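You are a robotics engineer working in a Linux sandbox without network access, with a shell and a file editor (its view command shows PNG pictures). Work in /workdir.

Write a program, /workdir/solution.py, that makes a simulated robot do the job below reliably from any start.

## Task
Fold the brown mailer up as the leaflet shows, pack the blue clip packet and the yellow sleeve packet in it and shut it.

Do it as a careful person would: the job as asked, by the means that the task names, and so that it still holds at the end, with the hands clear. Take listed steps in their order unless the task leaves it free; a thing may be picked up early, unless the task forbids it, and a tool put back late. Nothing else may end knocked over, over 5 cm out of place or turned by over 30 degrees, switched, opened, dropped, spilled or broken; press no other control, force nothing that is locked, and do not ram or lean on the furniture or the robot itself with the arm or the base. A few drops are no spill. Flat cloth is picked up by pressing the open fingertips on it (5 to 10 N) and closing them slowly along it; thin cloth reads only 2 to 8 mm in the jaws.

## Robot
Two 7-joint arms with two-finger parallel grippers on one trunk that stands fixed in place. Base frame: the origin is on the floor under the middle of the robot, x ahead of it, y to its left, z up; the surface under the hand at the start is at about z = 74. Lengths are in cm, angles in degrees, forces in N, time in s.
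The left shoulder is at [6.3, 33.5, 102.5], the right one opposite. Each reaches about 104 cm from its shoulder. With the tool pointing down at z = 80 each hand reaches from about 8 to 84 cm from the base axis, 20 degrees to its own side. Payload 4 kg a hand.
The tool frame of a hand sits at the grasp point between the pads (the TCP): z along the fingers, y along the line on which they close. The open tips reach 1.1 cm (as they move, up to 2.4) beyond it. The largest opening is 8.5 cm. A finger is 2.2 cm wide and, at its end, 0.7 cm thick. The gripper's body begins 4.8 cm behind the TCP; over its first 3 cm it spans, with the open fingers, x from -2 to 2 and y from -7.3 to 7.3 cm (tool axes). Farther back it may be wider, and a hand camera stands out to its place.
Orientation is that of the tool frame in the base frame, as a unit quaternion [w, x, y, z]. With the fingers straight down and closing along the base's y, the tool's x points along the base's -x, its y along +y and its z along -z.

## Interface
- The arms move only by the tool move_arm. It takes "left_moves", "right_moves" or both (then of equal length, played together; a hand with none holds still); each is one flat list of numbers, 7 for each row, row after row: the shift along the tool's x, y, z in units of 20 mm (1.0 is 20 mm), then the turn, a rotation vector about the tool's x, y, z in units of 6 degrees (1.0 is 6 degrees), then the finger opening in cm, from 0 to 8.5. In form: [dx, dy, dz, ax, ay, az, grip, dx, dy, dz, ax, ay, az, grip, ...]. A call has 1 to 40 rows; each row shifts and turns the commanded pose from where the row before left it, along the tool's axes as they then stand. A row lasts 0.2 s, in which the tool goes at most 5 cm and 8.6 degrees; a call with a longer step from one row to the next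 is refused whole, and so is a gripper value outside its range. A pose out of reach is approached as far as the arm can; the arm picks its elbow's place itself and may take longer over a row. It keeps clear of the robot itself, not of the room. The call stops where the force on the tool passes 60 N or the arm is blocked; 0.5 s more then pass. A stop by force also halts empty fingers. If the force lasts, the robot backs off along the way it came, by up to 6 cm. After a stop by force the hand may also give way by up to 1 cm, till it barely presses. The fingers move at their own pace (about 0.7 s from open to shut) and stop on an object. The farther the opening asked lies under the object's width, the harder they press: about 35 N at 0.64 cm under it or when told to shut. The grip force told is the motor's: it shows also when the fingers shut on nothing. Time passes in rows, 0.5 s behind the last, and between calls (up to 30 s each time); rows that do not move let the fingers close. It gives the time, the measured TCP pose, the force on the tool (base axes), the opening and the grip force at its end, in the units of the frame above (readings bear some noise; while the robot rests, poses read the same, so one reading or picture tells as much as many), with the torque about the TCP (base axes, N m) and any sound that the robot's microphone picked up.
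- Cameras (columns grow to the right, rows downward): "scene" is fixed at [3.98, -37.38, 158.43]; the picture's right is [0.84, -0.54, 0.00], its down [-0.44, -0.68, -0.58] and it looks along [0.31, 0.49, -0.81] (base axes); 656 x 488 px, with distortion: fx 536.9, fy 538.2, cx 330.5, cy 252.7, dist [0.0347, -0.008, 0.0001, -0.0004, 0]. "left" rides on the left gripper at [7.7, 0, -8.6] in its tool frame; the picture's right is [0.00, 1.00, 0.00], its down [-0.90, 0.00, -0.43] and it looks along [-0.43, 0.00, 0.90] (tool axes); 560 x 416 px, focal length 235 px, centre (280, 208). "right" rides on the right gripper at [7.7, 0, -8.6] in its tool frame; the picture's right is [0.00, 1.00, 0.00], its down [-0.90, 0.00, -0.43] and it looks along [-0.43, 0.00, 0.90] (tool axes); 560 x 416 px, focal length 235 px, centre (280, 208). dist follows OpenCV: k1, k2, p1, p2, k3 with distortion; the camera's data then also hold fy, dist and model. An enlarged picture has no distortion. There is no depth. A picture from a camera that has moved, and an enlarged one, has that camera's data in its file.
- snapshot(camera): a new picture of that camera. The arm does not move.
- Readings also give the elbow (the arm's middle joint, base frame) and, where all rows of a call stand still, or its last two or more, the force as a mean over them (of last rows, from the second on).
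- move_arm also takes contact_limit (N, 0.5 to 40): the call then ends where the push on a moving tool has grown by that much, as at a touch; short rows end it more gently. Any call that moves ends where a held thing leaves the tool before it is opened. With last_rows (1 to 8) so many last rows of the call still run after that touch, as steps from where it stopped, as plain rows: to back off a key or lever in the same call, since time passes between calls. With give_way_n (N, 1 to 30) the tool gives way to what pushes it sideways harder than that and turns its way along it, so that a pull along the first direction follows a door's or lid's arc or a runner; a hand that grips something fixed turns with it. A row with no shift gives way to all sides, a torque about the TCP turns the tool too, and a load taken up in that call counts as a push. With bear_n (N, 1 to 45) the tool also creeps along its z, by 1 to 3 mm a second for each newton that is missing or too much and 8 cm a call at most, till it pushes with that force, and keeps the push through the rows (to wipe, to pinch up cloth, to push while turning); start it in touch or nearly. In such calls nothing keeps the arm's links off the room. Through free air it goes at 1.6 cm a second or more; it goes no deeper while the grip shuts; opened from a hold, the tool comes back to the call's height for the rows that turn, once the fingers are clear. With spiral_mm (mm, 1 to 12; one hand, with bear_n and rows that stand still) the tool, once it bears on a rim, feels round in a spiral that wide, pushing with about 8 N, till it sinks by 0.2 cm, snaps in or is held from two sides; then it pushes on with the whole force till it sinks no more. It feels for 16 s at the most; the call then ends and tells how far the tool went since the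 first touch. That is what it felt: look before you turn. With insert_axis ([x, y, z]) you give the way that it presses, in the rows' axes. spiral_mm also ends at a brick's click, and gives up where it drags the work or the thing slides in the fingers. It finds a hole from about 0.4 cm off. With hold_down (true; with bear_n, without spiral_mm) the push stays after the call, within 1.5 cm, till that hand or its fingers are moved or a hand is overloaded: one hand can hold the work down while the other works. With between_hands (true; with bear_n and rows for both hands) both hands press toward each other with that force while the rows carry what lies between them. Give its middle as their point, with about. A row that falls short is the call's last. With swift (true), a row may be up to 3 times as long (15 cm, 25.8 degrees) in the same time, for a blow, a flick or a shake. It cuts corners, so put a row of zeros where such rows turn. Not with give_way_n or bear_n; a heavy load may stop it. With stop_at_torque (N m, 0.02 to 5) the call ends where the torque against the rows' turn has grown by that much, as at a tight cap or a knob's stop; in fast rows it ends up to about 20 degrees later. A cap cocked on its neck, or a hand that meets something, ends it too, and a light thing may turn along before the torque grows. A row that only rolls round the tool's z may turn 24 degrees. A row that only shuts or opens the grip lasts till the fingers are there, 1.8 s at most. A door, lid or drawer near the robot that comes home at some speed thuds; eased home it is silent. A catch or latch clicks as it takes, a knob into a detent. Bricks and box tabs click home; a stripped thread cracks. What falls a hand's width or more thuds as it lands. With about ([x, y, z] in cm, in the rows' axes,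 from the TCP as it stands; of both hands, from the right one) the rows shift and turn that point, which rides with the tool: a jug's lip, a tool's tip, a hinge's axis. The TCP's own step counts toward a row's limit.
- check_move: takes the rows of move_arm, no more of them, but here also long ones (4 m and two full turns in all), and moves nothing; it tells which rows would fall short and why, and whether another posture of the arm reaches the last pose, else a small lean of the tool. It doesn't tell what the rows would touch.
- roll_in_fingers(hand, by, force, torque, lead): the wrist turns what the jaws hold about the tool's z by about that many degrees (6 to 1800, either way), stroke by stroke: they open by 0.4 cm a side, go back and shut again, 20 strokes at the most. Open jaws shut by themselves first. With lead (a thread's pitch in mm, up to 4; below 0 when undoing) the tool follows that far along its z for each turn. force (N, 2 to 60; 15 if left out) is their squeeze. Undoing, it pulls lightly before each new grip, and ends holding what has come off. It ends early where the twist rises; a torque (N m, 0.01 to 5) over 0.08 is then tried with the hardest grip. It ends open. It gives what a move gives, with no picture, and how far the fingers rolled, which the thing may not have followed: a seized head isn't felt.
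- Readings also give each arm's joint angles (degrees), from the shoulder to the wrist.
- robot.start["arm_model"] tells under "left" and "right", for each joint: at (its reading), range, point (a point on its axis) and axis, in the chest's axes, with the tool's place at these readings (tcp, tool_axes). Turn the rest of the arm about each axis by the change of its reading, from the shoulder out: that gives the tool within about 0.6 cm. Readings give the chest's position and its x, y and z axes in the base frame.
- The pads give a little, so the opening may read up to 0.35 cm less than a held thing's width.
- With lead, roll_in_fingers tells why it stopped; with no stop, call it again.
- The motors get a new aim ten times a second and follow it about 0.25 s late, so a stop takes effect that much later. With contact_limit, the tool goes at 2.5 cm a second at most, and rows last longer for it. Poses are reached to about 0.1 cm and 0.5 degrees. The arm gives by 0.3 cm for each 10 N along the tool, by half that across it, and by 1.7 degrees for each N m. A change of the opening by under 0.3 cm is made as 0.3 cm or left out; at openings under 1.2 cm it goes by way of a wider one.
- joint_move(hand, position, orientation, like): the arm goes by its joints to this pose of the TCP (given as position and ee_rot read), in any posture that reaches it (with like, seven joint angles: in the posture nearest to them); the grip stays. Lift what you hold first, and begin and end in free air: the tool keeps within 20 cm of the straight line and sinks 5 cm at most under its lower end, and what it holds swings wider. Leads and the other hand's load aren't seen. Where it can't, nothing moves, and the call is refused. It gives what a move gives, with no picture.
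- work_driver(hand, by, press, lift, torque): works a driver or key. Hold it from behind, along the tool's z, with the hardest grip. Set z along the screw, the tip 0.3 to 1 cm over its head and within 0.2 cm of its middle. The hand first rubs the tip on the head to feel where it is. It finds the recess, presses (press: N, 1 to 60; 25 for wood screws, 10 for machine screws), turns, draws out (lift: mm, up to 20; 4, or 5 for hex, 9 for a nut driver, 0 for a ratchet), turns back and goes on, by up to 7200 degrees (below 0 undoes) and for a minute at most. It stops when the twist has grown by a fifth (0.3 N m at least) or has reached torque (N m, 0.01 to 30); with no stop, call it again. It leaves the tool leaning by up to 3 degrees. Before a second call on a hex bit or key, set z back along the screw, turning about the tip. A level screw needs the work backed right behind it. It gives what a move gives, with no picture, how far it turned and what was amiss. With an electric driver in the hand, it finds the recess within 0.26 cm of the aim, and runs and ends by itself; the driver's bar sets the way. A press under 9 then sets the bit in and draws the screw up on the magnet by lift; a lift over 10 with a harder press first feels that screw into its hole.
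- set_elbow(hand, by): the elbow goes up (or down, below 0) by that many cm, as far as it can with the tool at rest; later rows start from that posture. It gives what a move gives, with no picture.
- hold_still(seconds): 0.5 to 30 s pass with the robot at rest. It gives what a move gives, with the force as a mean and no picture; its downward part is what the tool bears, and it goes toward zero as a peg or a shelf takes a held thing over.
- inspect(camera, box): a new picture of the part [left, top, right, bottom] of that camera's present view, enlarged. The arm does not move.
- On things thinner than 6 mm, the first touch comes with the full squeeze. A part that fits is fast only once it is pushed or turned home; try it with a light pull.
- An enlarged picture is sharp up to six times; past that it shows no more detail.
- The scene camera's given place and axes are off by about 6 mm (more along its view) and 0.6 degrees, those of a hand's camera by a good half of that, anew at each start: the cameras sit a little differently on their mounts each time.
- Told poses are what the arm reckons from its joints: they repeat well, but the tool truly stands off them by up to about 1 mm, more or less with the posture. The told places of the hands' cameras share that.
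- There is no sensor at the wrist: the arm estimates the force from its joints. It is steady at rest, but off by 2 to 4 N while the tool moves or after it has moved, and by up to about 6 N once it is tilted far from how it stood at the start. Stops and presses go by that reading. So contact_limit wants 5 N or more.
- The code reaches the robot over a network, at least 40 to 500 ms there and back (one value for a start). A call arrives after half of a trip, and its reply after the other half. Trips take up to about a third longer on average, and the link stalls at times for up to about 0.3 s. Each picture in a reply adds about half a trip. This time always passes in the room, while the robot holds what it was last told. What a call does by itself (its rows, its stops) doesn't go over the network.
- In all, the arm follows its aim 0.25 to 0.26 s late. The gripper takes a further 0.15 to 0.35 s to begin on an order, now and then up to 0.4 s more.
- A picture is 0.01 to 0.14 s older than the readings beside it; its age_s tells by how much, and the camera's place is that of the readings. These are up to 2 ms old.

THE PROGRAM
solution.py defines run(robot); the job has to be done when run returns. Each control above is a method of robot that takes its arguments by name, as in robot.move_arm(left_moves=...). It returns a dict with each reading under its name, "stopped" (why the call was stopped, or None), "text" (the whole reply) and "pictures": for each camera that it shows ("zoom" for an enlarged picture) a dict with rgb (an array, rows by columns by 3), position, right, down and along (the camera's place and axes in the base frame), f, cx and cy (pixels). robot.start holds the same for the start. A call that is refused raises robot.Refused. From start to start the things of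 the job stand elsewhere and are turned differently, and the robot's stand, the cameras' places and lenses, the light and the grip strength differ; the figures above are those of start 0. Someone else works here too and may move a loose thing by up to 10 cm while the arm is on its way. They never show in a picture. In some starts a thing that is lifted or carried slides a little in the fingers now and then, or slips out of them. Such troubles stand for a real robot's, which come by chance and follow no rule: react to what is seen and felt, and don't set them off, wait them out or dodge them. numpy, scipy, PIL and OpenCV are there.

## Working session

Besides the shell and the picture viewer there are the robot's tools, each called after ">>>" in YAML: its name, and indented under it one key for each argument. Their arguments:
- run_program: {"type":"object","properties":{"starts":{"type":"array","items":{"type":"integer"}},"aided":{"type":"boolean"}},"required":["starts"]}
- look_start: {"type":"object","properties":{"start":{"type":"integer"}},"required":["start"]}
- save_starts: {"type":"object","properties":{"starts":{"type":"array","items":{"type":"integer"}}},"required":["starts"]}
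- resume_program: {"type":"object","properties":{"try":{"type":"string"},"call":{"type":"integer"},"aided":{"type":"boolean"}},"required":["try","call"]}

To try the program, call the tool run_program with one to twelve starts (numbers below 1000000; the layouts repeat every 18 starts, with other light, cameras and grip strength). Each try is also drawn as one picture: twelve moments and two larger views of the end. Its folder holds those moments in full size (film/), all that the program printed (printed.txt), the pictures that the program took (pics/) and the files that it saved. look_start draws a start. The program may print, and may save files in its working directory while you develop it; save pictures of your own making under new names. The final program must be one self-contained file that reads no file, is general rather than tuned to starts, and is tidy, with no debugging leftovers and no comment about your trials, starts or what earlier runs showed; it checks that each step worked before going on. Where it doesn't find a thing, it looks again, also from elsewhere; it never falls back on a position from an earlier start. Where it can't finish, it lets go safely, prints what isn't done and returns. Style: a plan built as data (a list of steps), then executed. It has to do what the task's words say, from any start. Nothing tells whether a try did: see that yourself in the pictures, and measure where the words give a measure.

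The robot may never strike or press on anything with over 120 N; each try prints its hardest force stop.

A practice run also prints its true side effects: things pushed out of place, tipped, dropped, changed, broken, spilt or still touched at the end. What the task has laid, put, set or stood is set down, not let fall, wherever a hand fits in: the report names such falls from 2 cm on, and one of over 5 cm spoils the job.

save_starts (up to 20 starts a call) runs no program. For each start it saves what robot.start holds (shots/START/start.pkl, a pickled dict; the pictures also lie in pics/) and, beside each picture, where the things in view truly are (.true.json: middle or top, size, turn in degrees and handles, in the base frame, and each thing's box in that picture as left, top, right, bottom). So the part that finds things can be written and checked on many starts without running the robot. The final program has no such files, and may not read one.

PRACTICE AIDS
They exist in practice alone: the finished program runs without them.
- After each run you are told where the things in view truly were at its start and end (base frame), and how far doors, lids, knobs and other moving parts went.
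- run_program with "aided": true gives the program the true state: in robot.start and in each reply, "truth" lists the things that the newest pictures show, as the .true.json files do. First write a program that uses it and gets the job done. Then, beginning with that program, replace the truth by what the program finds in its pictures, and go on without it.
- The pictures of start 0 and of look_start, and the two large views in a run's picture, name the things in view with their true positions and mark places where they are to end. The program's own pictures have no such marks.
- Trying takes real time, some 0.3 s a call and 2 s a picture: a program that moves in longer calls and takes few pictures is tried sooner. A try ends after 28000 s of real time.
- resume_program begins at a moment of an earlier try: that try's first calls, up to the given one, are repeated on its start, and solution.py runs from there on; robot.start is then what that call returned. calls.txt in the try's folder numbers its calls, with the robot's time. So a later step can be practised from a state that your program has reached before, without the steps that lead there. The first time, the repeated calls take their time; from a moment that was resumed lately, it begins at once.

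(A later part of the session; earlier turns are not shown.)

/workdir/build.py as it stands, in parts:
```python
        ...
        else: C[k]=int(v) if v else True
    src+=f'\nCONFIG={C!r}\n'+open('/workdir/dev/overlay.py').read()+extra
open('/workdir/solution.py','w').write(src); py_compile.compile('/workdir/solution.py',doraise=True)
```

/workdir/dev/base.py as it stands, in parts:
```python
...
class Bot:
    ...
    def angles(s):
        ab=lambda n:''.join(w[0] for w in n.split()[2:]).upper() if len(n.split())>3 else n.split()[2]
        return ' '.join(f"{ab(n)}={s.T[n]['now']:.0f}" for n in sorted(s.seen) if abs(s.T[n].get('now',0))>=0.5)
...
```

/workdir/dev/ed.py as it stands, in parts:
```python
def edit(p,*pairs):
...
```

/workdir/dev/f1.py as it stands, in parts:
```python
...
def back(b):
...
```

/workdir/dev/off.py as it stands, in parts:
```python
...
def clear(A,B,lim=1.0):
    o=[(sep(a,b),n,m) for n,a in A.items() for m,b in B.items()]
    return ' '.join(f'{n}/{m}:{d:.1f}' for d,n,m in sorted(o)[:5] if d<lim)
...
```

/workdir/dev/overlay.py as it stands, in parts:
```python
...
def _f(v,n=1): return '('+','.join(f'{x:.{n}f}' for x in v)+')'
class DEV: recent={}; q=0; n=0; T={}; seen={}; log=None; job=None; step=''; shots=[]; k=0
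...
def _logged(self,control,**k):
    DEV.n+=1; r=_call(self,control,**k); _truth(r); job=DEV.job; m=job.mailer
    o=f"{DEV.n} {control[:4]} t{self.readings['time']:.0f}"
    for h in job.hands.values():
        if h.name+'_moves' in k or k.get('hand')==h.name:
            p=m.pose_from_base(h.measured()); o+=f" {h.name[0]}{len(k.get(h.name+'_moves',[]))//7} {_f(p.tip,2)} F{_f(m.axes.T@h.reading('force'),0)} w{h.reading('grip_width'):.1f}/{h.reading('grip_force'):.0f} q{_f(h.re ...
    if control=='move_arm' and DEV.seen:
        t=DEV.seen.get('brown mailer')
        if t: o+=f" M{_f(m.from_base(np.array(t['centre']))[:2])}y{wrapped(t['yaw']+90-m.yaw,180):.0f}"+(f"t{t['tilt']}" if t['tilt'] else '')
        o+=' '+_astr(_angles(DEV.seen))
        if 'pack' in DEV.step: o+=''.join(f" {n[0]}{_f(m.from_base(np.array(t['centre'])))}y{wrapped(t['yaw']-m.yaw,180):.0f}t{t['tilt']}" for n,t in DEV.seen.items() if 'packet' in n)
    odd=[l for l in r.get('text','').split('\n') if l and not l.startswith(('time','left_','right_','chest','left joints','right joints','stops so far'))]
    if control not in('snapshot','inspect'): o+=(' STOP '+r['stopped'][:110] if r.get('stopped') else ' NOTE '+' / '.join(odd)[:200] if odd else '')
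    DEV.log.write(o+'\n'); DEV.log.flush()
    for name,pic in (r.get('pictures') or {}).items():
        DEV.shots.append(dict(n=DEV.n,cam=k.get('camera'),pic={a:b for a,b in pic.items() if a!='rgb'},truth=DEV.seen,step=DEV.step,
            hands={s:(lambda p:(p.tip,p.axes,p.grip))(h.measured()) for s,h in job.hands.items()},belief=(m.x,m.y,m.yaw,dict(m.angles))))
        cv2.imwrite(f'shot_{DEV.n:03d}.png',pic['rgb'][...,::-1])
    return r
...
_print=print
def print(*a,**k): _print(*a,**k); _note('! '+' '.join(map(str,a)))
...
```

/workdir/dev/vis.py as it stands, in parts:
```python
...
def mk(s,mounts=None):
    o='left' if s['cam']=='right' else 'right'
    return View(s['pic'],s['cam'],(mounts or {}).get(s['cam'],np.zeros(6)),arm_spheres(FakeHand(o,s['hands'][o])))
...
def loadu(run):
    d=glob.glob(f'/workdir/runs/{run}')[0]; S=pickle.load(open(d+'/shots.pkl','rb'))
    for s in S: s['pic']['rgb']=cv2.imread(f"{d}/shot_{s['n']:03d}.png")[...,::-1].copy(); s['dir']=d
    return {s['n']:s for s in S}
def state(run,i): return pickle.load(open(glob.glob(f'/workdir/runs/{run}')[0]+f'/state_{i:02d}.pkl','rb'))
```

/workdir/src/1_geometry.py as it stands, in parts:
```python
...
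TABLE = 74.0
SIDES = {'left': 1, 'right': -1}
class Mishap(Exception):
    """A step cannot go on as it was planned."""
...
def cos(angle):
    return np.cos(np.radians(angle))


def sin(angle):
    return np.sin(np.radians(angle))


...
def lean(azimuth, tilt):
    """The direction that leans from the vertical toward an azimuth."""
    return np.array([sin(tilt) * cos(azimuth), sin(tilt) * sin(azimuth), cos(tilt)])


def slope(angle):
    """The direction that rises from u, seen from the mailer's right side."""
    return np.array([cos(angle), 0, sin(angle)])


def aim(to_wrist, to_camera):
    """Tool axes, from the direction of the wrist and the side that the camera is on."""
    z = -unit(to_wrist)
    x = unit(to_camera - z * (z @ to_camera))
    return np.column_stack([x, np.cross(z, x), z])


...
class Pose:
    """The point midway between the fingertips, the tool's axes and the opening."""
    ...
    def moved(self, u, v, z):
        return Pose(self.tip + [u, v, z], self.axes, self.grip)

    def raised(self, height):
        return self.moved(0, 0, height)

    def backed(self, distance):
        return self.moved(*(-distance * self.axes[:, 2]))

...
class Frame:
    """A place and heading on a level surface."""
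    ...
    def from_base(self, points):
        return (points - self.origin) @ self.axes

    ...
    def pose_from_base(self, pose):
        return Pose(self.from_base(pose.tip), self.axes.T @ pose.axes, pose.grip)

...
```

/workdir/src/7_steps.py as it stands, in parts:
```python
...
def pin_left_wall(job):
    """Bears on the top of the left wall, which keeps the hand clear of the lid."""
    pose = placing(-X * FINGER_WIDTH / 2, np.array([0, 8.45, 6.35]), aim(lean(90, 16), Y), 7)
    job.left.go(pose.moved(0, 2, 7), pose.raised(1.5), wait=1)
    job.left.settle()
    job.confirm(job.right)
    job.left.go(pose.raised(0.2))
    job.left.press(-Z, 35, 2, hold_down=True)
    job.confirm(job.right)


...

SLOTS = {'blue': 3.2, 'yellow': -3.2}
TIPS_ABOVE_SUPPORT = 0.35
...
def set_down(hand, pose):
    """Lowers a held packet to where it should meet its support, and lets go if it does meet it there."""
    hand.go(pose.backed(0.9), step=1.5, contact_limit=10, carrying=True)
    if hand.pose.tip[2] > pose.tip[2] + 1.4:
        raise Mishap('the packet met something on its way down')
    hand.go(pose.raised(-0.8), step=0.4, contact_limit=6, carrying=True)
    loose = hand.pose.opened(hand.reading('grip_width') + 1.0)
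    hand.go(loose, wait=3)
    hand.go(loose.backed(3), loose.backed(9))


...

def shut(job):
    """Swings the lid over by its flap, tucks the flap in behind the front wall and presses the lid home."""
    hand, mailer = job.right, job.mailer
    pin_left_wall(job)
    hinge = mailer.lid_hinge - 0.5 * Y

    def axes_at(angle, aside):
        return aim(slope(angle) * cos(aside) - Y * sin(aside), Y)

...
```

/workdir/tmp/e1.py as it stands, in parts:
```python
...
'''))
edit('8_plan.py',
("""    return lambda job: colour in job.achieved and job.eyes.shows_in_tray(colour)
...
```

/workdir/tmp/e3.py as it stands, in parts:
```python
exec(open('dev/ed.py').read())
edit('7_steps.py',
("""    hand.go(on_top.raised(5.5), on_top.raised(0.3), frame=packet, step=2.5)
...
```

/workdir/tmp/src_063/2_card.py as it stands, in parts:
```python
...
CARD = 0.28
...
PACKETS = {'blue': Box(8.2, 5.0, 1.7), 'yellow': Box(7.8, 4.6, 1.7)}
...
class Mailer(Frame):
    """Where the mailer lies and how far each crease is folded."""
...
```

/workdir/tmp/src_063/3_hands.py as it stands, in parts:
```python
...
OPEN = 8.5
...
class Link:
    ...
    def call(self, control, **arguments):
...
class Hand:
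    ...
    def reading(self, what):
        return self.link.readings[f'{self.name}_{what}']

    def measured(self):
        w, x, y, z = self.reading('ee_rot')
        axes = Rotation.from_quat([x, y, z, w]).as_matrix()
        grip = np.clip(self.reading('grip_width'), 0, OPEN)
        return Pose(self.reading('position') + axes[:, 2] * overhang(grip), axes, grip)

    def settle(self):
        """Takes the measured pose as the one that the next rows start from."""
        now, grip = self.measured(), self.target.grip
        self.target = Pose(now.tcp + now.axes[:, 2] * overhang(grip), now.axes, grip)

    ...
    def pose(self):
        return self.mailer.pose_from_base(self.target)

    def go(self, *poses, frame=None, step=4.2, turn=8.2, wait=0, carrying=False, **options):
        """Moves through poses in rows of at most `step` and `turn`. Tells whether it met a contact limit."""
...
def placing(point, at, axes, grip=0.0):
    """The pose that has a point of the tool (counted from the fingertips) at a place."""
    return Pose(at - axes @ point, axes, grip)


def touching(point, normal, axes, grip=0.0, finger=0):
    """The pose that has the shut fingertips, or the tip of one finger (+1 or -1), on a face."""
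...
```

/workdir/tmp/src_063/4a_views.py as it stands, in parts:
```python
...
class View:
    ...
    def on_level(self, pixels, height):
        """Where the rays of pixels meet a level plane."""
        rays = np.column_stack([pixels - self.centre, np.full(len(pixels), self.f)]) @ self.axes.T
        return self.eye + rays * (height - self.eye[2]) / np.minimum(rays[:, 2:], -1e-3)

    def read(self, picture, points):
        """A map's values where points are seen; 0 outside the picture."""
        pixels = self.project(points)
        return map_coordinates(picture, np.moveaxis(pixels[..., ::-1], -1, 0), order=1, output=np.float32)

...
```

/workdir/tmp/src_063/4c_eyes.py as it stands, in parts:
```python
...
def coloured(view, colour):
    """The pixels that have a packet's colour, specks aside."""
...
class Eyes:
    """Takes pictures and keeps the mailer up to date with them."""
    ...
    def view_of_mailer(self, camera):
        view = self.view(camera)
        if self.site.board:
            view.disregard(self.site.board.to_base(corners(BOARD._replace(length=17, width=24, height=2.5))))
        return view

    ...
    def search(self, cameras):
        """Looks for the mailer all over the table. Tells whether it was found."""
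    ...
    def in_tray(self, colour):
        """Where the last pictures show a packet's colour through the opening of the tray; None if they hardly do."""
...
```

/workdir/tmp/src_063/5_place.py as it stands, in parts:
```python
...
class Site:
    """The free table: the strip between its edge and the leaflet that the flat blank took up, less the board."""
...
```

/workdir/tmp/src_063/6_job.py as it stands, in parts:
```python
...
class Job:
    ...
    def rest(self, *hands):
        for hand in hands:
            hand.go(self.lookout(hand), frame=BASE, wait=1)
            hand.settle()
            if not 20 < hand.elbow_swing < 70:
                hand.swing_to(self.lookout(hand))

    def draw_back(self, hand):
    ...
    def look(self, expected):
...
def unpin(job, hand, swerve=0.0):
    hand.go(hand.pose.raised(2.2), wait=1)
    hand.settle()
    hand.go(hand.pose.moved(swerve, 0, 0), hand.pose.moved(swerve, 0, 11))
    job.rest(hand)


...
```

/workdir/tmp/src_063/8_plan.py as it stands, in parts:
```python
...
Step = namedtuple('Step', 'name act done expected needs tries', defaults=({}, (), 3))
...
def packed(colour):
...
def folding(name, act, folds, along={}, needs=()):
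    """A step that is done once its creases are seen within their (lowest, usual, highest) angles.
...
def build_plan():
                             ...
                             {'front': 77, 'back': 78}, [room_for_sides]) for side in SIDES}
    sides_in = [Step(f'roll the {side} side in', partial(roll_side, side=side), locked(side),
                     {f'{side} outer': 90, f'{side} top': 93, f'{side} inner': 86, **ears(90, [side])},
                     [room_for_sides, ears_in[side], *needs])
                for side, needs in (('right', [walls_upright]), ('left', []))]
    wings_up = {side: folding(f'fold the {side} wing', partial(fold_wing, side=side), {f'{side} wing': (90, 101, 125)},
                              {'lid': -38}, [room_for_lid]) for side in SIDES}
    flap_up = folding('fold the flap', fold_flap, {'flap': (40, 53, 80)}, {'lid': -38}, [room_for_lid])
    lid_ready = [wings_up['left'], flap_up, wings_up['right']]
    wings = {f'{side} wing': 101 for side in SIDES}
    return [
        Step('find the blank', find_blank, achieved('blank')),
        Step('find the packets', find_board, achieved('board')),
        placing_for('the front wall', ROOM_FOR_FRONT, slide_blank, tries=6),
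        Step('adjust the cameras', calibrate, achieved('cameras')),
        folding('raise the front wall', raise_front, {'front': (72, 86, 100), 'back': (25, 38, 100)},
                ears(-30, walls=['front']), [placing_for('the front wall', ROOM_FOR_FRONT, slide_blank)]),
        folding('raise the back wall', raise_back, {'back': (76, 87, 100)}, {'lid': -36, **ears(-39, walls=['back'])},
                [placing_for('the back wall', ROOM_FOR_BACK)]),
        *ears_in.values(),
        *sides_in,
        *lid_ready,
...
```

```bash
cd /workdir; cat > tmp/pin.py <<'E'
import glob,re
for d in sorted(glob.glob('runs/059*')+glob.glob('runs/060*')+glob.glob('runs/063*')):
    L=open(d+'/log.txt').read().split('\n'); i=0
    for i,l in enumerate(L):
        if l.startswith('# try') and any(k in l for k in('flap','right wing','shut')):
            if d.endswith('64') and i>470: continue
            blk=[]
            for m in L[i+1:]:
                if m.startswith(('#','=')): break
                blk.append(m)
            lefts=[m for m in blk if re.match(r'\d+ move t\d+ l',m)]
            pr=[m for m in lefts if ' l3 ' in m]
            if not pr: continue
            k=lefts.index(pr[0]); g=lambda m:' '.join(m.split()[4:7])
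            Ms=[re.search(r'M\(([-\d.]+),([-\d.]+)\)',m) for m in blk]; Ms=[(float(m[1]),float(m[2])) for m in Ms if m]
            print(d[5:],l[8:20],g(lefts[k]),'| up',lefts[k+1].split()[4] if k+1<len(lefts) else '', '| Mv',[m[1] for m in Ms[2:4]],Ms[-1] if Ms else '')
E
python3 tmp/pin.py
```

```text
059_start19 fold the fla (0.12,9.50,5.86) F(-3,1,31) w7.3/13 | up (0.01,9.42,6.54) | Mv [-0.0, -0.1] (0.1, -0.1)
059_start19 fold the rig (0.16,9.47,5.88) F(-4,1,29) w7.2/12 | up (0.04,9.41,6.54) | Mv [-0.0, -0.1] (0.2, -0.1)
059_start19 shut the lid (0.08,9.47,5.89) F(-5,1,29) w7.3/12 | up (0.00,9.50,6.54) | Mv [-0.0, -0.0] (0.1, -0.1)
059_start20 fold the fla (0.03,9.49,5.87) F(-2,0,32) w7.3/13 | up (-0.08,9.46,6.50) | Mv [0.0, -0.1] (0.1, -0.1)
059_start20 fold the rig (0.05,9.48,5.87) F(-3,1,31) w7.2/13 | up (-0.03,9.49,6.53) | Mv [-0.0, -0.0] (0.2, -0.1)
059_start20 shut the lid (0.07,9.37,5.92) F(-4,-1,30) w7.2/13 | up (-0.00,9.38,6.52) | Mv [-0.0, -0.0] (0.1, -0.1)
059_start23 fold the fla (0.13,9.58,5.87) F(-5,-0,27) w7.2/13 | up (0.03,9.53,6.42) | Mv [-0.0, -0.0] (0.1, -0.1)
059_start23 fold the rig (0.06,9.56,5.85) F(-6,3,34) w6.4/16 | up (0.01,9.51,6.36) | Mv [0.0, 0.0] (0.1, -0.1)
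059_start23 shut the lid (0.07,9.44,5.88) F(-3,-0,31) w7.2/13 | up (-0.10,9.52,6.39) | Mv [-0.0, -0.0] (0.1, -0.0)
059_start25 fold the fla (0.17,9.48,5.89) F(-4,1,28) w7.2/11 | up (0.05,9.47,6.09) | Mv [0.0, 0.0] (0.1, -0.1)
059_start25 fold the rig (0.06,9.43,5.88) F(-4,2,26) w7.2/10 | up (-0.04,9.47,5.93) | Mv [-0.0, -0.0] (0.2, -0.1)
059_start25 shut the lid (0.11,9.49,5.88) F(-4,-0,26) w7.2/11 | up (-0.06,9.63,6.13) | Mv [-0.0, -0.0] (0.2, -0.0)
059_start27 fold the fla (0.07,9.62,5.84) F(-4,2,29) w7.3/12 | up (0.00,9.53,6.56) | Mv [-0.0, -0.0] (0.1, -0.0)
059_start27 fold the rig (0.03,9.58,5.87) F(-3,1,28) w7.3/12 | up (-0.03,9.43,6.41) | Mv [0.0, -0.0] (0.2, -0.1)
059_start27 shut the lid (0.10,9.59,5.88) F(-2,-1,28) w7.3/12 | up (-0.04,9.49,6.59) | Mv [0.0, -0.0] (0.1, -0.0)
059_start29 fold the fla (0.12,9.45,5.88) F(-4,-0,27) w7.3/12 | up (0.06,9.46,6.49) | Mv [-0.0, -0.1] (0.1, -0.1)
059_start29 fold the rig (0.06,9.54,5.83) F(-6,-1,28) w7.3/12 | up (-0.07,9.42,6.36) | Mv [-0.0, -0.1] (0.2, -0.1)
059_start29 shut the lid (0.14,9.47,5.85) F(-4,-1,28) w7.3/12 | up (0.04,9.45,6.40) | Mv [-0.0, 0.0] (0.1, -0.0)
059_start34 fold the fla (0.05,9.49,5.86) F(-2,0,26) w7.7/13 | up (-0.04,9.47,5.96) | Mv [0.0, -0.0] (0.2, -0.0)
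059_start34 fold the rig (0.15,9.54,5.87) F(-2,1,26) w7.6/12 | up (0.03,9.56,5.73) | Mv [0.0, 0.0] (0.3, -0.3)
059_start34 shut the lid (0.03,9.55,5.86) F(-3,-0,26) w7.8/13 | up (-0.05,9.52,5.33) | Mv [0.0, 0.0] (0.1, -0.5)
060_start39 fold the fla (0.08,9.55,5.82) F(-1,1,30) w7.2/12 | up (0.04,9.40,6.65) | Mv [-0.1, -0.2] (0.1, -0.2)
060_start39 fold the rig (0.06,9.53,5.83) F(-0,2,30) w7.2/12 | up (0.05,9.38,6.57) | Mv [-0.1, -0.2] (0.2, -0.2)
060_start39 shut the lid (0.05,9.56,5.82) F(-0,0,30) w7.2/12 | up (0.02,9.49,6.51) | Mv [-0.1, -0.1] (0.2, -0.2)
060_start50 fold the fla (0.17,9.43,5.90) F(-3,1,29) w7.3/11 | up (0.13,9.30,6.52) | Mv [0.1, 0.0] (0.1, -0.0)
060_start50 fold the rig (0.13,9.53,5.88) F(-3,1,29) w7.2/13 | up (0.00,9.51,6.44) | Mv [0.1, 0.0] (0.1, -0.1)
060_start50 shut the lid (0.07,9.51,5.90) F(-3,2,28) w7.3/13 | up (-0.04,9.46,6.40) | Mv [0.1, 0.1] (0.2, -0.0)
063_start54 fold the fla (-0.04,9.54,5.74) F(-2,-0,25) w7.5/12 | up (0.07,9.38,6.17) | Mv [-0.0, -0.2] (0.3, -0.1)
063_start54 fold the rig (-0.04,9.53,5.75) F(-1,-1,27) w7.5/12 | up (0.06,9.32,6.10) | Mv [-0.0, -0.1] (0.4, -0.4)
063_start54 shut the lid (0.01,9.63,5.65) F(-2,0,24) w7.5/12 | up (0.11,9.57,5.36) | Mv [-0.0, -0.0] (0.0, -0.3)
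063_start56 fold the fla (0.10,9.57,5.79) F(-3,1,25) w7.7/12 | up (-0.05,9.39,6.36) | Mv [-0.1, -0.3] (0.2, -0.4)
063_start56 fold the rig (0.09,9.58,5.82) F(-3,2,26) w7.7/12 | up (0.10,9.35,5.88) | Mv [-0.2, -0.3] (0.3, -0.5)
063_start56 shut the lid (0.11,9.48,5.84) F(-2,-0,26) w7.6/12 | up (0.07,9.42,6.38) | Mv [-0.2, -0.2] (0.2, -0.2)
063_start62 fold the fla (0.03,9.52,5.82) F(-3,2,29) w7.4/13 | up (0.00,9.47,6.49) | Mv [-0.1, -0.3] (0.3, -0.2)
063_start62 fold the rig (0.15,9.57,5.82) F(-3,2,27) w7.4/12 | up (0.12,9.39,6.38) | Mv [-0.2, -0.3] (0.4, -0.3)
063_start62 shut the lid (-0.00,9.47,5.80) F(-5,1,29) w7.3/12 | up (-0.05,9.50,6.37) | Mv [-0.2, -0.2] (0.3, -0.2)
063_start64 fold the fla (0.05,9.46,5.80) F(-3,1,29) w7.2/13 | up (-0.00,9.40,6.41) | Mv [-0.1, -0.1] (0.2, -0.0)
063_start64 fold the rig (0.08,9.49,5.79) F(-2,1,30) w7.3/12 | up (0.00,9.38,6.45) | Mv [-0.0, -0.1] (0.3, -0.1)
063_start64 shut the lid (0.03,9.54,5.77) F(-3,1,33) w6.5/17 | up (0.03,9.47,5.31) | Mv [-0.0, -0.5] (1.5, -0.7)
063_start67 fold the fla (0.13,9.39,5.84) F(-5,-2,30) w7.2/13 | up (0.09,9.42,6.43) | Mv [-0.0, -0.1] (0.1, -0.1)
063_start67 fold the rig (0.05,9.41,5.86) F(-6,2,32) w7.2/14 | up (-0.06,9.49,6.36) | Mv [-0.0, -0.1] (0.1, -0.2)
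063_start67 shut the lid (0.12,9.53,5.83) F(-6,-0,27) w7.2/12 | up (0.05,9.51,6.24) | Mv [-0.1, -0.1] (0.0, -0.2)
063_start71 fold the fla (0.13,9.50,5.85) F(-4,0,28) w7.3/12 | up (0.08,9.36,6.60) | Mv [-0.2, -0.2] (0.2, -0.3)
063_start71 fold the rig (0.07,9.54,5.86) F(-3,1,28) w7.2/11 | up (0.06,9.30,6.54) | Mv [-0.2, -0.3] (0.2, -0.3)
063_start71 shut the lid (0.05,9.52,5.82) F(-4,1,29) w7.2/13 | up (0.02,9.48,6.62) | Mv [-0.2, -0.2] (0.2, -0.2)
063_start72 fold the fla (0.06,9.59,5.89) F(-1,2,28) w7.4/13 | up (-0.01,9.42,6.63) | Mv [0.1, -0.1] (0.3, 0.0)
063_start72 fold the rig (0.06,9.60,5.94) F(-3,2,30) w7.4/14 | up (0.02,9.27,6.55) | Mv [0.1, -0.1] (0.3, -0.1)
063_start72 shut the lid (0.01,9.55,5.88) F(-2,2,28) w7.4/12 | up (0.08,9.47,6.54) | Mv [0.1, 0.1] (0.3, 0.1)
063_start75 fold the fla (0.08,9.56,5.88) F(-1,3,30) w7.3/12 | up (0.07,9.37,6.83) | Mv [0.1, 0.0] (0.3, -0.0)
063_start75 fold the rig (0.09,9.58,5.89) F(-1,2,30) w7.3/13 | up (0.12,9.35,6.77) | Mv [0.0, -0.2] (0.2, -0.2)
063_start75 shut the lid (-0.01,9.47,5.94) F(-2,1,29) w7.3/12 | up (-0.09,9.40,6.91) | Mv [0.1, 0.1] (0.2, 0.0)
063_start79 fold the fla (0.21,9.53,5.89) F(-4,2,28) w7.3/12 | up (-0.02,9.46,6.12) | Mv [0.0, -0.1] (0.1, -0.1)
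063_start79 fold the rig (0.12,9.49,5.87) F(-4,2,27) w7.3/10 | up (0.03,9.47,6.05) | Mv [0.0, -0.1] (0.2, -0.2)
063_start79 shut the lid (0.18,9.49,5.86) F(-4,1,27) w7.2/12 | up (0.01,9.53,6.15) | Mv [0.0, -0.1] (0.2, -0.1)
063_start83 fold the fla (0.15,9.55,5.86) F(-4,1,28) w7.3/12 | up (0.09,9.49,6.37) | Mv [-0.0, -0.1] (0.2, -0.1)
063_start83 fold the rig (0.18,9.57,5.85) F(-2,0,29) w7.3/12 | up (0.17,9.44,6.22) | Mv [-0.1, -0.1] (0.3, -0.2)
063_start83 fold the rig (0.14,9.46,5.84) F(-6,0,29) w7.2/12 | up (0.02,9.48,6.44) | Mv [-0.1, -0.1] (0.2, -0.1)
063_start83 fold the rig (0.14,9.47,5.86) F(-3,-1,30) w7.3/14 | up (-0.08,9.49,6.36) | Mv [-0.1, -0.1] (0.1, -0.1)
063_start83 fold the rig (0.04,9.49,5.83) F(-5,-0,31) w7.2/14 | up (-0.03,9.54,6.26) | Mv [-0.1, -0.1] (0.2, -0.1)
063_start83 shut the lid (0.12,9.42,5.85) F(-4,-1,28) w7.2/14 | up (-0.05,9.51,6.40) | Mv [-0.1, -0.1] (0.2, -0.1)
```

```bash
cd /workdir; cat build.py; cat > tmp/e.py <<'E'
exec(open('dev/ed.py').read())
edit('7_steps.py',('np.array([0, 8.45, 6.35]), aim(lean(90, 16), Y), 7)','np.array([0, 8.1, 6.45]), aim(lean(90, 16), Y), 7)'),
(('def shut(job):',None),'''def open_lid(job):
    """Hooks a lid that stands half shut, between its wing and its flap, and swings it back."""
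    hand, mailer = job.right, job.mailer
    pin_left_wall(job)
    arc = [Pose(mailer.lid_hinge + 9.8 * slope(angle) - 5 * Y, aim(lean(-90, 62), Z))
           for angle in np.linspace(min(172, mailer.lid_slope + 16), 30, 12)]
    hand.go(arc[0].backed(10).raised(4), arc[0].backed(6), wait=1)
    hand.settle()
    hand.go(*arc, step=1.5, wait=10)
    hand.go(*arc[:-5:-1], arc[-4].backed(10), step=1.5)
    job.rest(hand)
    unpin(job, job.left)


def over_lid(angle, aside=3):
    """The axes of the right hand as it works on the lid, with its wrist toward an angle from u."""
    return aim(slope(angle) * cos(aside) - Y * sin(aside), Y)


def on_lid(mailer, lid, along, tool, grip):
    point = mailer.lid_hinge - 0.5 * Y + along * slope(lid) + 0.2 * slope(lid - 90)
    return placing(Y * grip / 2, point, over_lid(tool), grip)


def press_lid(job):
    hand = job.right
    hand.go(on_lid(job.mailer, 172, 6.5, 90, OPEN), step=1, turn=5)
    hand.go(on_lid(job.mailer, 184, 6.5, 86, OPEN), step=1, turn=5)
    job.link.call('hold_still', seconds=10)
    hand.go(hand.pose.raised(1), step=0.5)
    hand.go(hand.pose.raised(7), hand.pose.moved(0, -14, 11))
    job.rest(hand)
    unpin(job, job.left)


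def shut(job):
    """Swings the lid over by its flap, tucks the flap in behind the front wall and presses the lid home."""
    hand, mailer = job.right, job.mailer
    pin_left_wall(job)
    hinge, pinned = mailer.lid_hinge - 0.5 * Y, job.left.measured().tip[2]

    def on_flap(lid, flap):
        normal = slope(lid + flap - 90)
        return hinge + 9.96 * slope(lid) + 3.25 * slope(lid + flap) + normal * CARD / 2, normal

    def pushing(lid, flap, aside):
        return touching(*on_flap(lid, flap), over_lid(100, aside), 4.6, finger=-1)

    def spanning(lid, flap, tool):
        """One fingertip bends the flap while the other one rests on the lid."""
        point, normal = on_flap(lid, flap)[0], slope(lid - 90)
        grip = (0.2 - (point - hinge) @ normal) / (slope(tool - 90) @ normal)
        return placing(-Y * grip / 2, point, over_lid(tool), grip)

    def advance(poses, **pace):
        hand.go(*poses, **pace)
        caught, loose = hand.reading('force')[2] > 17, job.left.measured().tip[2] < pinned - 0.8
        if caught or loose:
            hand.go(*way[::-1], step=1.5, turn=5)
            raise Mishap('the lid has caught on a wall' if caught else 'the left hand has slid off the wall')
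        way.extend(poses)

    lid, flap, way = mailer.lid_slope, mailer.angles['flap'], []
    behind = pushing(lid, flap, 20).moved(*1.5 * on_flap(lid, flap)[1])
    advance([Pose((5, -12, 26), behind.axes, behind.grip), behind.raised(5), behind], wait=1)
    hand.settle()
    advance([pushing(*stage) for stage in ((60, 62, 20), (80, 70, 18), (100, 72, 15), (118, 74, 10), (130, 82, 5))
             if stage[0] > lid], step=1, turn=5)
    for stage in ((133, 100, 101), (133, 121, 104), (142, 120, 108), (150, 117, 112), (157, 112, 113)):
        advance([spanning(*stage)], step=0.7, turn=4)
    hand.go(on_lid(mailer, 158, 5.8, 108, 6), step=1, turn=5)
    hand.go(on_lid(mailer, 163, 6.2, 97, 8), step=1, turn=5)
    press_lid(job)


def press_home(job):
    pin_left_wall(job)
    job.right.go(on_lid(job.mailer, 172, 6.5, 90, OPEN).raised(8))
    press_lid(job)
'''))
edit('8_plan.py',('''    lid_ready = [wings_up['left'], flap_up, wings_up['right']]
    wings = {f'{side} wing': 101 for side in SIDES}
''','''    lid_ready = [wings_up['left'], flap_up, wings_up['right']]
    wings = {f'{side} wing': 101 for side in SIDES}
    lid_open = folding('open the lid again', open_lid, {'lid': (-75, -10, 15)}, {**wings, 'flap': 40})
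    packing = [Step(f'pack the {colour} packet', partial(pack, colour=colour), packed(colour), {**wings, 'flap': 53},
                    [room_for_lid], tries=5) for colour in PACKETS]
'''),
(('''        *(Step(f'pack the {colour} packet\'''','''    ]


def carry_out'''),'''        *packing,
        folding('shut the lid', shut, {'lid': (72, 91, 110)}, {**wings, 'flap': 88},
                [lid_open, room_for_lid, *lid_ready]),
        folding('press the lid home', press_home, {'lid': (85, 91, 110)}),
'''))
edit('6_job.py',('''    def draw_back(self, hand):
        hand.settle()
        if hand.pose.tip[2] < 22:''','''    def draw_back(self, hand, height):
        hand.settle()
        if hand.pose.tip[2] < height:'''),
('clear.raised(max(0, 22 - clear.tip[2]))','clear.raised(max(0, height - clear.tip[2]))'),
('''            for _ in range(3):
                try:
                    self.draw_back(hand)''','''            for height in (22, 22, 14):
                try:
                    self.draw_back(hand, height)'''))
s=open('dev/overlay.py').read()
s=s.replace("""    if control=='move_arm' and DEV.seen:
""","""        elif control=='move_arm' and m.pose_from_base(h.measured()).tip[2]<8: o+=f" H{h.name[0]}{_f(m.pose_from_base(h.measured()).tip[1:],2)}{h.reading('force')[2]:.0f}"
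    if control=='move_arm' and DEV.seen:
""")
open('dev/overlay.py','w').write(s)
E
python3 tmp/e.py; cat dev/ed.py; sed -n 50,85p src/8_plan.py; cat tmp/retrack59.txt
```

```text
#!/usr/bin/env python3
# build.py final | [truth] [until=N] [tries=N] [from=RUN:STEP]
import sys,glob,base64,pickle,py_compile
src=''.join(open(f).read() for f in sorted(glob.glob('/workdir/src/*.py')))
if sys.argv[1:]!=['final']:
    C={}; extra=''
    for a in sys.argv[1:]:
        k,_,v=a.partition('=')
        if k=='from':
            r,i=v.split(':'); r,_,st=r.partition('/'); d=glob.glob(f'/workdir/runs/{int(r):03d}_'+(f'start{st}' if st else '*'))[0]; raw=open(f'{d}/state_{int(i):02d}.pkl','rb').read()
            C['state']=base64.b64encode(raw).decode(); print('resume',d.split('/')[-1],'call',pickle.loads(raw)['n'])
        elif k=='exp': extra=open(v).read()
        else: C[k]=int(v) if v else True
    src+=f'\nCONFIG={C!r}\n'+open('/workdir/dev/overlay.py').read()+extra
open('/workdir/solution.py','w').write(src); py_compile.compile('/workdir/solution.py',doraise=True)
def edit(p,*pairs):
    p='/workdir/src/'+p; s=open(p).read()
    for a,b in pairs:
        if isinstance(a,tuple):
            i=s.index(a[0]); j=s.index(a[1],i) if a[1] else len(s); s=s[:i]+b+s[j:]
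        else:
            assert s.count(a)==1,(p,a,s.count(a)); s=s.replace(a,b)
    open(p,'w').write(s)

def build_plan():
    room_for_sides = placing_for('the sides', ROOM_FOR_SIDES)
    room_for_lid = placing_for('the lid', ROOM_FOR_LID)
    walls_upright = folding('set the walls upright', right_walls, {'front': (84, 88, 96), 'back': (84, 88, 96)})
    ears_in = {side: folding(f'fold the {side} ears in', partial(fold_ears, side=side), ears((EAR_IN, 96, 125), [side]),
                             {'front': 77, 'back': 78}, [room_for_sides]) for side in SIDES}
    sides_in = [Step(f'roll the {side} side in', partial(roll_side, side=side), locked(side),
                     {f'{side} outer': 90, f'{side} top': 93, f'{side} inner': 86, **ears(90, [side])},
                     [room_for_sides, ears_in[side], *needs])
                for side, needs in (('right', [walls_upright]), ('left', []))]
    wings_up = {side: folding(f'fold the {side} wing', partial(fold_wing, side=side), {f'{side} wing': (90, 101, 125)},
                              {'lid': -38}, [room_for_lid]) for side in SIDES}
    flap_up = folding('fold the flap', fold_flap, {'flap': (40, 53, 80)}, {'lid': -38}, [room_for_lid])
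    lid_ready = [wings_up['left'], flap_up, wings_up['right']]
    wings = {f'{side} wing': 101 for side in SIDES}
    lid_open = folding('open the lid again', open_lid, {'lid': (-75, -10, 15)}, {**wings, 'flap': 40})
    packing = [Step(f'pack the {colour} packet', partial(pack, colour=colour), packed(colour), {**wings, 'flap': 53},
                    [room_for_lid], tries=5) for colour in PACKETS]
    return [
        Step('find the blank', find_blank, achieved('blank')),
        Step('find the packets', find_board, achieved('board')),
        placing_for('the front wall', ROOM_FOR_FRONT, slide_blank, tries=6),
        Step('adjust the cameras', calibrate, achieved('cameras')),
        folding('raise the front wall', raise_front, {'front': (72, 86, 100), 'back': (25, 38, 100)},
                ears(-30, walls=['front']), [placing_for('the front wall', ROOM_FOR_FRONT, slide_blank)]),
        folding('raise the back wall', raise_back, {'back': (76, 87, 100)}, {'lid': -36, **ears(-39, walls=['back'])},
                [placing_for('the back wall', ROOM_FOR_BACK)]),
        *ears_in.values(),
        *sides_in,
        *lid_ready,
        *packing,
        folding('shut the lid', shut, {'lid': (72, 91, 110)}, {**wings, 'flap': 88},
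                [lid_open, room_for_lid, *lid_ready]),
        folding('press the lid home', press_home, {'lid': (85, 91, 110)}),
    ]
```

```bash
cd /workdir; for d in runs/063*; do echo "-- $d"; sed -n '/^## 14/,/^## 15/p' $d/log.txt | grep -E "move" | tail -5 | head -4 | sed -E 's/ q\(.*M\(/ M(/; s/ (FR|BA|LI|lfe|lw)=.* (b\()/ \2/' | cut -c1-140; done; cat tmp/retrack59.txt
```

```text
-- runs/063_start54
331 move t729 r5 (0.04,-3.07,2.19) F(-0,2,-0) w4.6/17 M(-0.1,-0.4)y-0 b(-0.0,3.0,1.1)y1t0 y(-0.1,-3.0,2.6)y-0t11
332 move t731 r5 (0.06,-3.13,1.11) F(-2,0,0) w4.6/17 M(-0.2,-0.1)y-0 b(-0.1,3.4,1.1)y1t0 y(-0.0,-3.0,1.6)y-0t11 STOP stopped in row 5 (right
333 move t733 r4 (0.05,-3.18,1.01) F(-1,2,0) w5.6/0 M(-0.2,-0.1)y-0 b(-0.1,3.9,1.1)y2t0 y(-0.0,-3.0,1.1)y1t0
334 move t734 r3 (-0.04,-1.42,9.91) F(-1,1,-1) w5.6/0 M(-0.2,-0.1)y-0 b(-0.1,3.9,1.1)y2t0 y(-0.0,-3.0,1.1)y1t0
-- runs/063_start56
340 move t641 r5 (-0.09,-3.05,1.99) F(-0,1,1) w4.6/20 M(-0.0,-0.0)y-0 b(0.1,3.0,1.1)y-0t0 y(-0.1,-3.0,2.3)y-0t11
341 move t642 r5 (-0.11,-3.13,1.19) F(1,0,2) w4.6/20 M(0.0,0.1)y-0 b(0.1,3.2,1.1)y1t0 y(-0.1,-3.1,1.5)y-0t11 STOP stopped in row 4 (right ha
342 move t644 r4 (-0.13,-3.10,1.10) F(0,0,1) w5.6/0 M(0.0,0.1)y-0 b(0.1,3.7,1.1)y1t0 y(-0.1,-3.1,1.1)y-0t0
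343 move t646 r3 (-0.14,-1.41,9.88) F(1,-0,0) w5.6/0 M(0.0,0.1)y-0 b(0.1,3.7,1.1)y1t0 y(-0.1,-3.1,1.1)y-0t0
-- runs/063_start62
303 move t625 r5 (0.01,-3.05,2.09) F(-2,-2,-2) w4.6/19 M(-0.1,0.1)y-0 b(0.4,3.1,1.1)y-0t0 y(0.2,-3.0,2.7)y-0t11
304 move t626 r5 (-0.04,-3.22,0.96) F(-1,-3,1) w4.6/19 M(-0.1,0.1)y-0 b(0.4,3.2,1.1)y-0t0 y(0.2,-3.2,1.6)y-0t11 STOP stopped in row 5 (right
305 move t628 r4 (-0.04,-3.15,0.91) F(-2,-2,0) w5.6/0 M(-0.1,0.1)y-0 b(0.4,3.8,1.1)y-0t0 y(0.2,-3.1,1.1)y-0t0
306 move t630 r3 (0.01,-1.39,9.59) F(-3,-3,-0) w5.6/0 M(-0.1,0.1)y-0 b(0.4,3.8,1.1)y-0t0 y(0.2,-3.1,1.1)y-0t0
-- runs/063_start64
310 move t657 r5 (0.12,-3.14,1.98) F(1,-0,0) w4.6/38 M(0.1,0.1)y-0 b(-0.0,3.0,1.1)y-0t0 y(-0.1,-3.0,2.4)y-0t11
311 move t659 r5 (0.21,-3.19,0.84) F(0,-0,2) w4.6/37 M(0.1,0.3)y-0 b(0.0,3.2,1.1)y-0t0 y(-0.1,-3.0,1.6)y1t11 STOP stopped in row 5 (right ha
312 move t661 r4 (0.18,-3.23,0.85) F(1,-1,4) w5.6/0 M(0.1,0.4)y-0 b(0.1,3.7,1.1)y1t0 y(-0.1,-3.1,1.1)y1t0
313 move t662 r3 (0.15,-1.43,9.56) F(0,-1,2) w5.6/0 M(0.1,0.4)y-0 b(0.1,3.7,1.1)y1t0 y(-0.1,-3.1,1.1)y1t0
-- runs/063_start67
297 move t587 r5 (0.03,-3.13,2.22) F(0,1,1) w4.6/27 M(-0.1,-0.0)y-0 b(0.0,3.0,1.1)y-0t0 y(0.0,-3.1,2.7)y-1t11
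298 move t589 r5 (-0.02,-3.27,1.12) F(-0,1,2) w4.6/26 M(-0.1,-0.0)y-0 b(0.0,3.1,1.1)y-0t0 y(-0.1,-3.2,1.6)y-0t11 STOP stopped in row 5 (righ
299 move t590 r4 (0.02,-3.31,1.02) F(0,0,1) w5.6/0 M(-0.1,-0.0)y-0 b(-0.0,3.7,1.1)y1t0 y(0.0,-3.2,1.1)y-0t0
300 move t592 r3 (-0.00,-1.56,9.90) F(1,1,0) w5.6/0 M(-0.1,-0.0)y-0 b(-0.0,3.7,1.1)y1t0 y(0.0,-3.2,1.1)y-0t0
-- runs/063_start71
324 move t621 r5 (0.18,-3.08,2.23) F(-1,-2,-1) w4.6/25 M(-0.1,-0.0)y0 b(-0.1,3.0,1.1)y0t0 y(0.1,-3.0,2.8)y0t11
325 move t623 r5 (0.19,-3.20,1.00) F(-0,-1,3) w4.6/25 M(-0.1,-0.0)y0 b(-0.0,3.2,1.1)y0t0 y(0.1,-3.1,1.5)y0t11 STOP stopped in row 5 (right h
326 move t624 r4 (0.17,-3.28,0.92) F(0,-1,2) w5.6/0 M(-0.1,-0.0)y0 b(-0.3,3.8,1.1)y5t0 y(0.1,-3.2,1.1)y0t0
327 move t626 r3 (0.16,-1.55,9.75) F(-0,-2,1) w5.6/0 M(-0.1,-0.0)y0 b(-0.3,3.8,1.1)y5t0 y(0.1,-3.2,1.1)y0t0
-- runs/063_start72
331 move t637 r5 (0.26,-3.09,2.18) F(-1,-2,-0) w4.6/20 M(-0.0,0.2)y-0 b(-0.0,3.2,1.1)y-0t0 y(0.1,-3.1,2.3)y-0t11
332 move t639 r5 (0.29,-3.11,1.48) F(-1,-2,1) w4.6/20 M(0.0,0.3)y-0 b(-0.0,3.2,1.1)y1t0 y(0.1,-3.1,1.6)y-0t11 STOP stopped in row 5 (right h
333 move t640 r4 (0.21,-3.12,1.40) F(-0,-2,-0) w5.6/0 M(0.0,0.3)y-0 b(-0.1,3.8,1.1)y1t0 y(0.1,-3.1,1.1)y-0t0
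334 move t641 r3 (0.16,-1.45,10.28) F(-0,-1,-1) w5.6/0 M(0.0,0.3)y-0 b(-0.1,3.8,1.1)y1t0 y(0.1,-3.1,1.1)y-0t0
-- runs/063_start75
298 move t677 r5 (0.53,-3.05,2.23) F(2,1,-0) w4.6/26 M(0.0,0.0)y-0 b(0.1,3.0,1.1)y1t0 y(0.5,-2.9,2.6)y-0t11
299 move t679 r5 (0.57,-3.15,1.16) F(2,1,-0) w4.6/25 M(0.0,0.1)y-0 b(0.1,3.2,1.1)y1t0 y(0.6,-3.1,1.6)y-0t11 STOP stopped in row 5 (right han
300 move t681 r4 (0.49,-3.16,1.06) F(1,1,-1) w5.6/0 M(0.0,0.1)y-0 b(0.1,3.8,1.1)y1t0 y(0.6,-3.2,1.1)y-0t0
301 move t682 r3 (0.41,-1.46,9.85) F(1,1,-1) w5.6/0 M(0.0,0.1)y-0 b(0.1,3.8,1.1)y1t0 y(0.6,-3.2,1.1)y-0t0
-- runs/063_start79
328 move t628 r5 (0.41,-3.00,2.22) F(2,-1,-0) w4.6/26 M(-0.0,-0.0)y0 b(0.1,3.0,1.1)y0t0 y(0.3,-2.9,2.5)y0t11
329 move t629 r5 (0.39,-3.03,2.00) F(1,-0,-1) w4.6/26 M(-0.0,-0.0)y0 b(0.1,3.0,1.1)y0t0 y(0.3,-3.0,2.2)y0t11 STOP stopped in row 3 (right ha
330 move t630 r4 (0.39,-3.09,1.99) F(2,-0,-0) w5.6/0 M(0.0,0.3)y0 b(0.1,3.6,1.1)y0t0 y(0.3,-3.2,1.1)y0t0
331 move t632 r3 (0.35,-1.36,10.79) F(1,-0,-2) w5.6/0 M(0.0,0.3)y0 b(0.1,3.6,1.1)y0t0 y(0.3,-3.2,1.1)y0t0
-- runs/063_start83
310 move t633 r5 (0.56,-3.04,2.11) F(-1,-1,-1) w4.6/24 M(-0.1,0.0)y-0 b(0.0,3.0,1.1)y1t0 y(0.4,-3.0,2.6)y-0t11
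311 move t635 r5 (0.51,-3.13,1.12) F(1,-1,-0) w4.6/24 M(-0.1,0.0)y-0 b(0.0,3.2,1.1)y1t0 y(0.4,-3.1,1.6)y-0t11 STOP stopped in row 5 (right h
312 move t636 r4 (0.52,-3.11,1.06) F(-0,-1,1) w5.6/0 M(-0.1,0.0)y-0 b(0.0,3.9,1.1)y2t0 y(0.4,-3.0,1.1)y-0t0
313 move t638 r3 (0.50,-1.39,9.80) F(-1,-0,0) w5.6/0 M(-0.1,0.0)y-0 b(0.0,3.9,1.1)y2t0 y(0.4,-3.0,1.1)y-0t0
```

```bash
cd /workdir; cat > tmp/tray.py <<'E'
import os; os.environ['OMP_NUM_THREADS']='1'
exec(open('/workdir/dev/vis.py').read())
for d in sorted(glob.glob('/workdir/runs/063*')):
    run=os.path.basename(d); S=loadu(run); st=state(run,15); m=Mailer(*st['m']); site=Site(); site.board=Frame(*st['site'][2])
    e=Eyes(None,None,m,site); e.mounts=st['eyes']['mounts']; by={S[n]['cam']:S[n] for n in (st['n']-1,st['n'])}; e.view=lambda c:mk(by[c],e.mounts)
    e.views=[e.view_of_mailer(c) for c in SIDES]; o=run
    for c in PACKETS:
        p=e.in_tray(c); A=[]
        for view in e.views:
            px=coloured(view,c); pa=view.on_level(px,TABLE+6); ins=np.all(abs(m.from_base(pa)[:,:2])<[5.2,8.2],axis=1); A.append(np.sum((np.linalg.norm(pa[ins]-view.eye,axis=1)/view.f)**2))
        o+=f" {c} area {np.array(A)} u{np.percentile(p[:,0],[2,98])} v{np.percentile(p[:,1],[2,98])}"
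    _print(o)
E
python3 tmp/tray.py; cat tmp/retrack59.txt
```

```text
063_start54 blue area [ 5.37 14.46] u[-4.02  4.18] v[0.67 6.28] yellow area [11.41  9.15] u[-3.92  4.07] v[-5.91  0.43]
063_start56 blue area [ 5.81 14.81] u[-3.99  4.1 ] v[0.75 6.23] yellow area [10.92  5.83] u[-3.9   3.83] v[-5.63 -0.26]
063_start62 blue area [ 5.84 13.52] u[-3.57  4.62] v[0.75 6.15] yellow area [12.5  6.2] u[-3.49  4.31] v[-5.79 -0.33]
063_start64 blue area [ 9.11 15.72] u[-4.13  3.97] v[0.15 5.69] yellow area [11.25  3.95] u[-4.15  3.72] v[-5.86 -0.42]
063_start67 blue area [ 5.88 12.68] u[-4.01  4.18] v[0.45 6.04] yellow area [11.81  0.  ] u[-3.73  4.08] v[-5.62 -0.44]
063_start71 blue area [ 5.63 13.79] u[-4.23  3.98] v[0.59 6.43] yellow area [12.23  9.85] u[-3.69  4.27] v[-5.74 -0.02]
063_start72 blue area [ 6.58 13.05] u[-4.16  3.97] v[0.31 5.78] yellow area [9.88 6.54] u[-3.78  4.2 ] v[-5.8  -0.58]
063_start75 blue area [ 6.38 14.28] u[-4.04  4.1 ] v[0.45 6.07] yellow area [11.    7.01] u[-3.42  4.67] v[-5.84 -0.08]
063_start79 blue area [ 6.62 13.79] u[-3.96  4.3 ] v[0.17 5.72] yellow area [10.15  0.26] u[-3.52  4.37] v[-5.75 -0.43]
063_start83 blue area [ 5.41 13.02] u[-4.04  4.27] v[0.46 6.1 ] yellow area [10.03  0.99] u[-3.4   4.61] v[-5.52 -0.12]
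```

```bash
cd /workdir; ps aux | grep retrack | head -3; cat tmp/retrack59.txt; cat > tmp/e.py <<'E'
exec(open('dev/ed.py').read())
edit('7_steps.py',("SLOTS = {'blue': 3.2, 'yellow': -3.2}","SLOTS = {'blue': 3.1, 'yellow': -3.45}"),
("hand.reading('grip_width') + 1.0)","hand.reading('grip_width') + 0.85)"),
("np.linspace(min(172, mailer.lid_slope + 16), 30, 12)]","np.linspace(min(172, mailer.lid_slope + 16), 12, 14)]"),
("hand.go(*arc[:-5:-1], arc[-4].backed(10), step=1.5)","hand.go(*arc[:-8:-1], arc[-7].backed(10), step=1.5)"))
edit('8_plan.py',("{'lid': (-75, -10, 15)}","{'lid': (-75, -38, -20)}"),("[lid_open, room_for_lid, *lid_ready]","[lid_open, room_for_lid, *packing, *lid_ready]"))
E
python3 tmp/e.py
cat > tmp/x_bad.py <<'E'

_J2=Job
def Job(robot):
    job=_J2(robot); job.look({}); hand,mailer=job.right,job.mailer
    global _shut0
    return job
_shut0=shut; _count=[0]
def shut(job):
    _count[0]+=1
    if _count[0]>1: return _shut0(job)
    # a first try that goes wrong: the lid is pushed down with its flap outside
    hand,mailer=job.right,job.mailer; pin_left_wall(job); hinge=mailer.lid_hinge-0.5*Y
    def on_flap(lid, flap):
        normal = slope(lid + flap - 90)
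        return hinge + 9.96 * slope(lid) + 3.25 * slope(lid + flap) + normal * CARD / 2, normal
    def pushing(lid, flap, aside): return touching(*on_flap(lid, flap), over_lid(100, aside), 4.6, finger=-1)
    lid,flap=mailer.lid_slope,mailer.angles['flap']
    behind = pushing(lid, flap, 20).moved(*1.5 * on_flap(lid, flap)[1])
    hand.go(Pose((5, -12, 26), behind.axes, behind.grip), behind.raised(5), behind, wait=1); hand.settle()
    hand.go(*[pushing(*s) for s in ((60, 62, 20), (80, 70, 18), (100, 72, 15), (118, 74, 10), (135, 70, 5),(150,55,3),(160,45,3))],step=1,turn=5)
    hand.go(on_lid(mailer, 163, 6.2, 97, 8), step=1, turn=5)
    hand.go(on_lid(mailer, 174, 6.2, 97, 8), step=1, turn=5,wait=10)
    hand.go(hand.pose.raised(12),hand.pose.moved(0,-14,14),step=1.5); job.rest(hand); unpin(job,job.left)
E
./build.py from=63/64:15 exp=tmp/x_bad.py
```

```text
resume 063_start64 call 316
```

```bash
cd /workdir; sleep 200; cat tmp/retrack59.txt; ./build.py from=63/64:13 exp=tmp/x_bad.py
```

```text
multiprocessing.pool.RemoteTraceback: 
"""
Traceback (most recent call last):
  File "/workdir/dev/retrack.py", line 10, in one
    run,k=a; S=load(run); st=state(run,5); G=[g for g in groups(S) if len(g)==2 and g[0]['cam']=='left' and g[1]['cam']=='right' and g[0]['n']>state(run,4)['n']]
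                             ~~~~~^^^^^^^
  File "<string>", line 52, in state
FileNotFoundError: [Errno 2] No such file or directory: '/workdir/runs/059_start18/state_05.pkl'
"""

The above exception was the direct cause of the following exception:

Traceback (most recent call last):
  File "/workdir/dev/retrack.py", line 24, in <module>
    with mp.Pool(os.cpu_count()) as p: R=sum(p.map(one,[(r,k) for r in runs for k in (0,1)],1),[])
                                             ~~~~~^^^^^^^^^^^^^^^^^^^^^^^^^^^^^^^^^^^^^^^^^^^^
FileNotFoundError: [Errno 2] No such file or directory: '/workdir/runs/059_start18/state_05.pkl'
resume 063_start64 call 280
```

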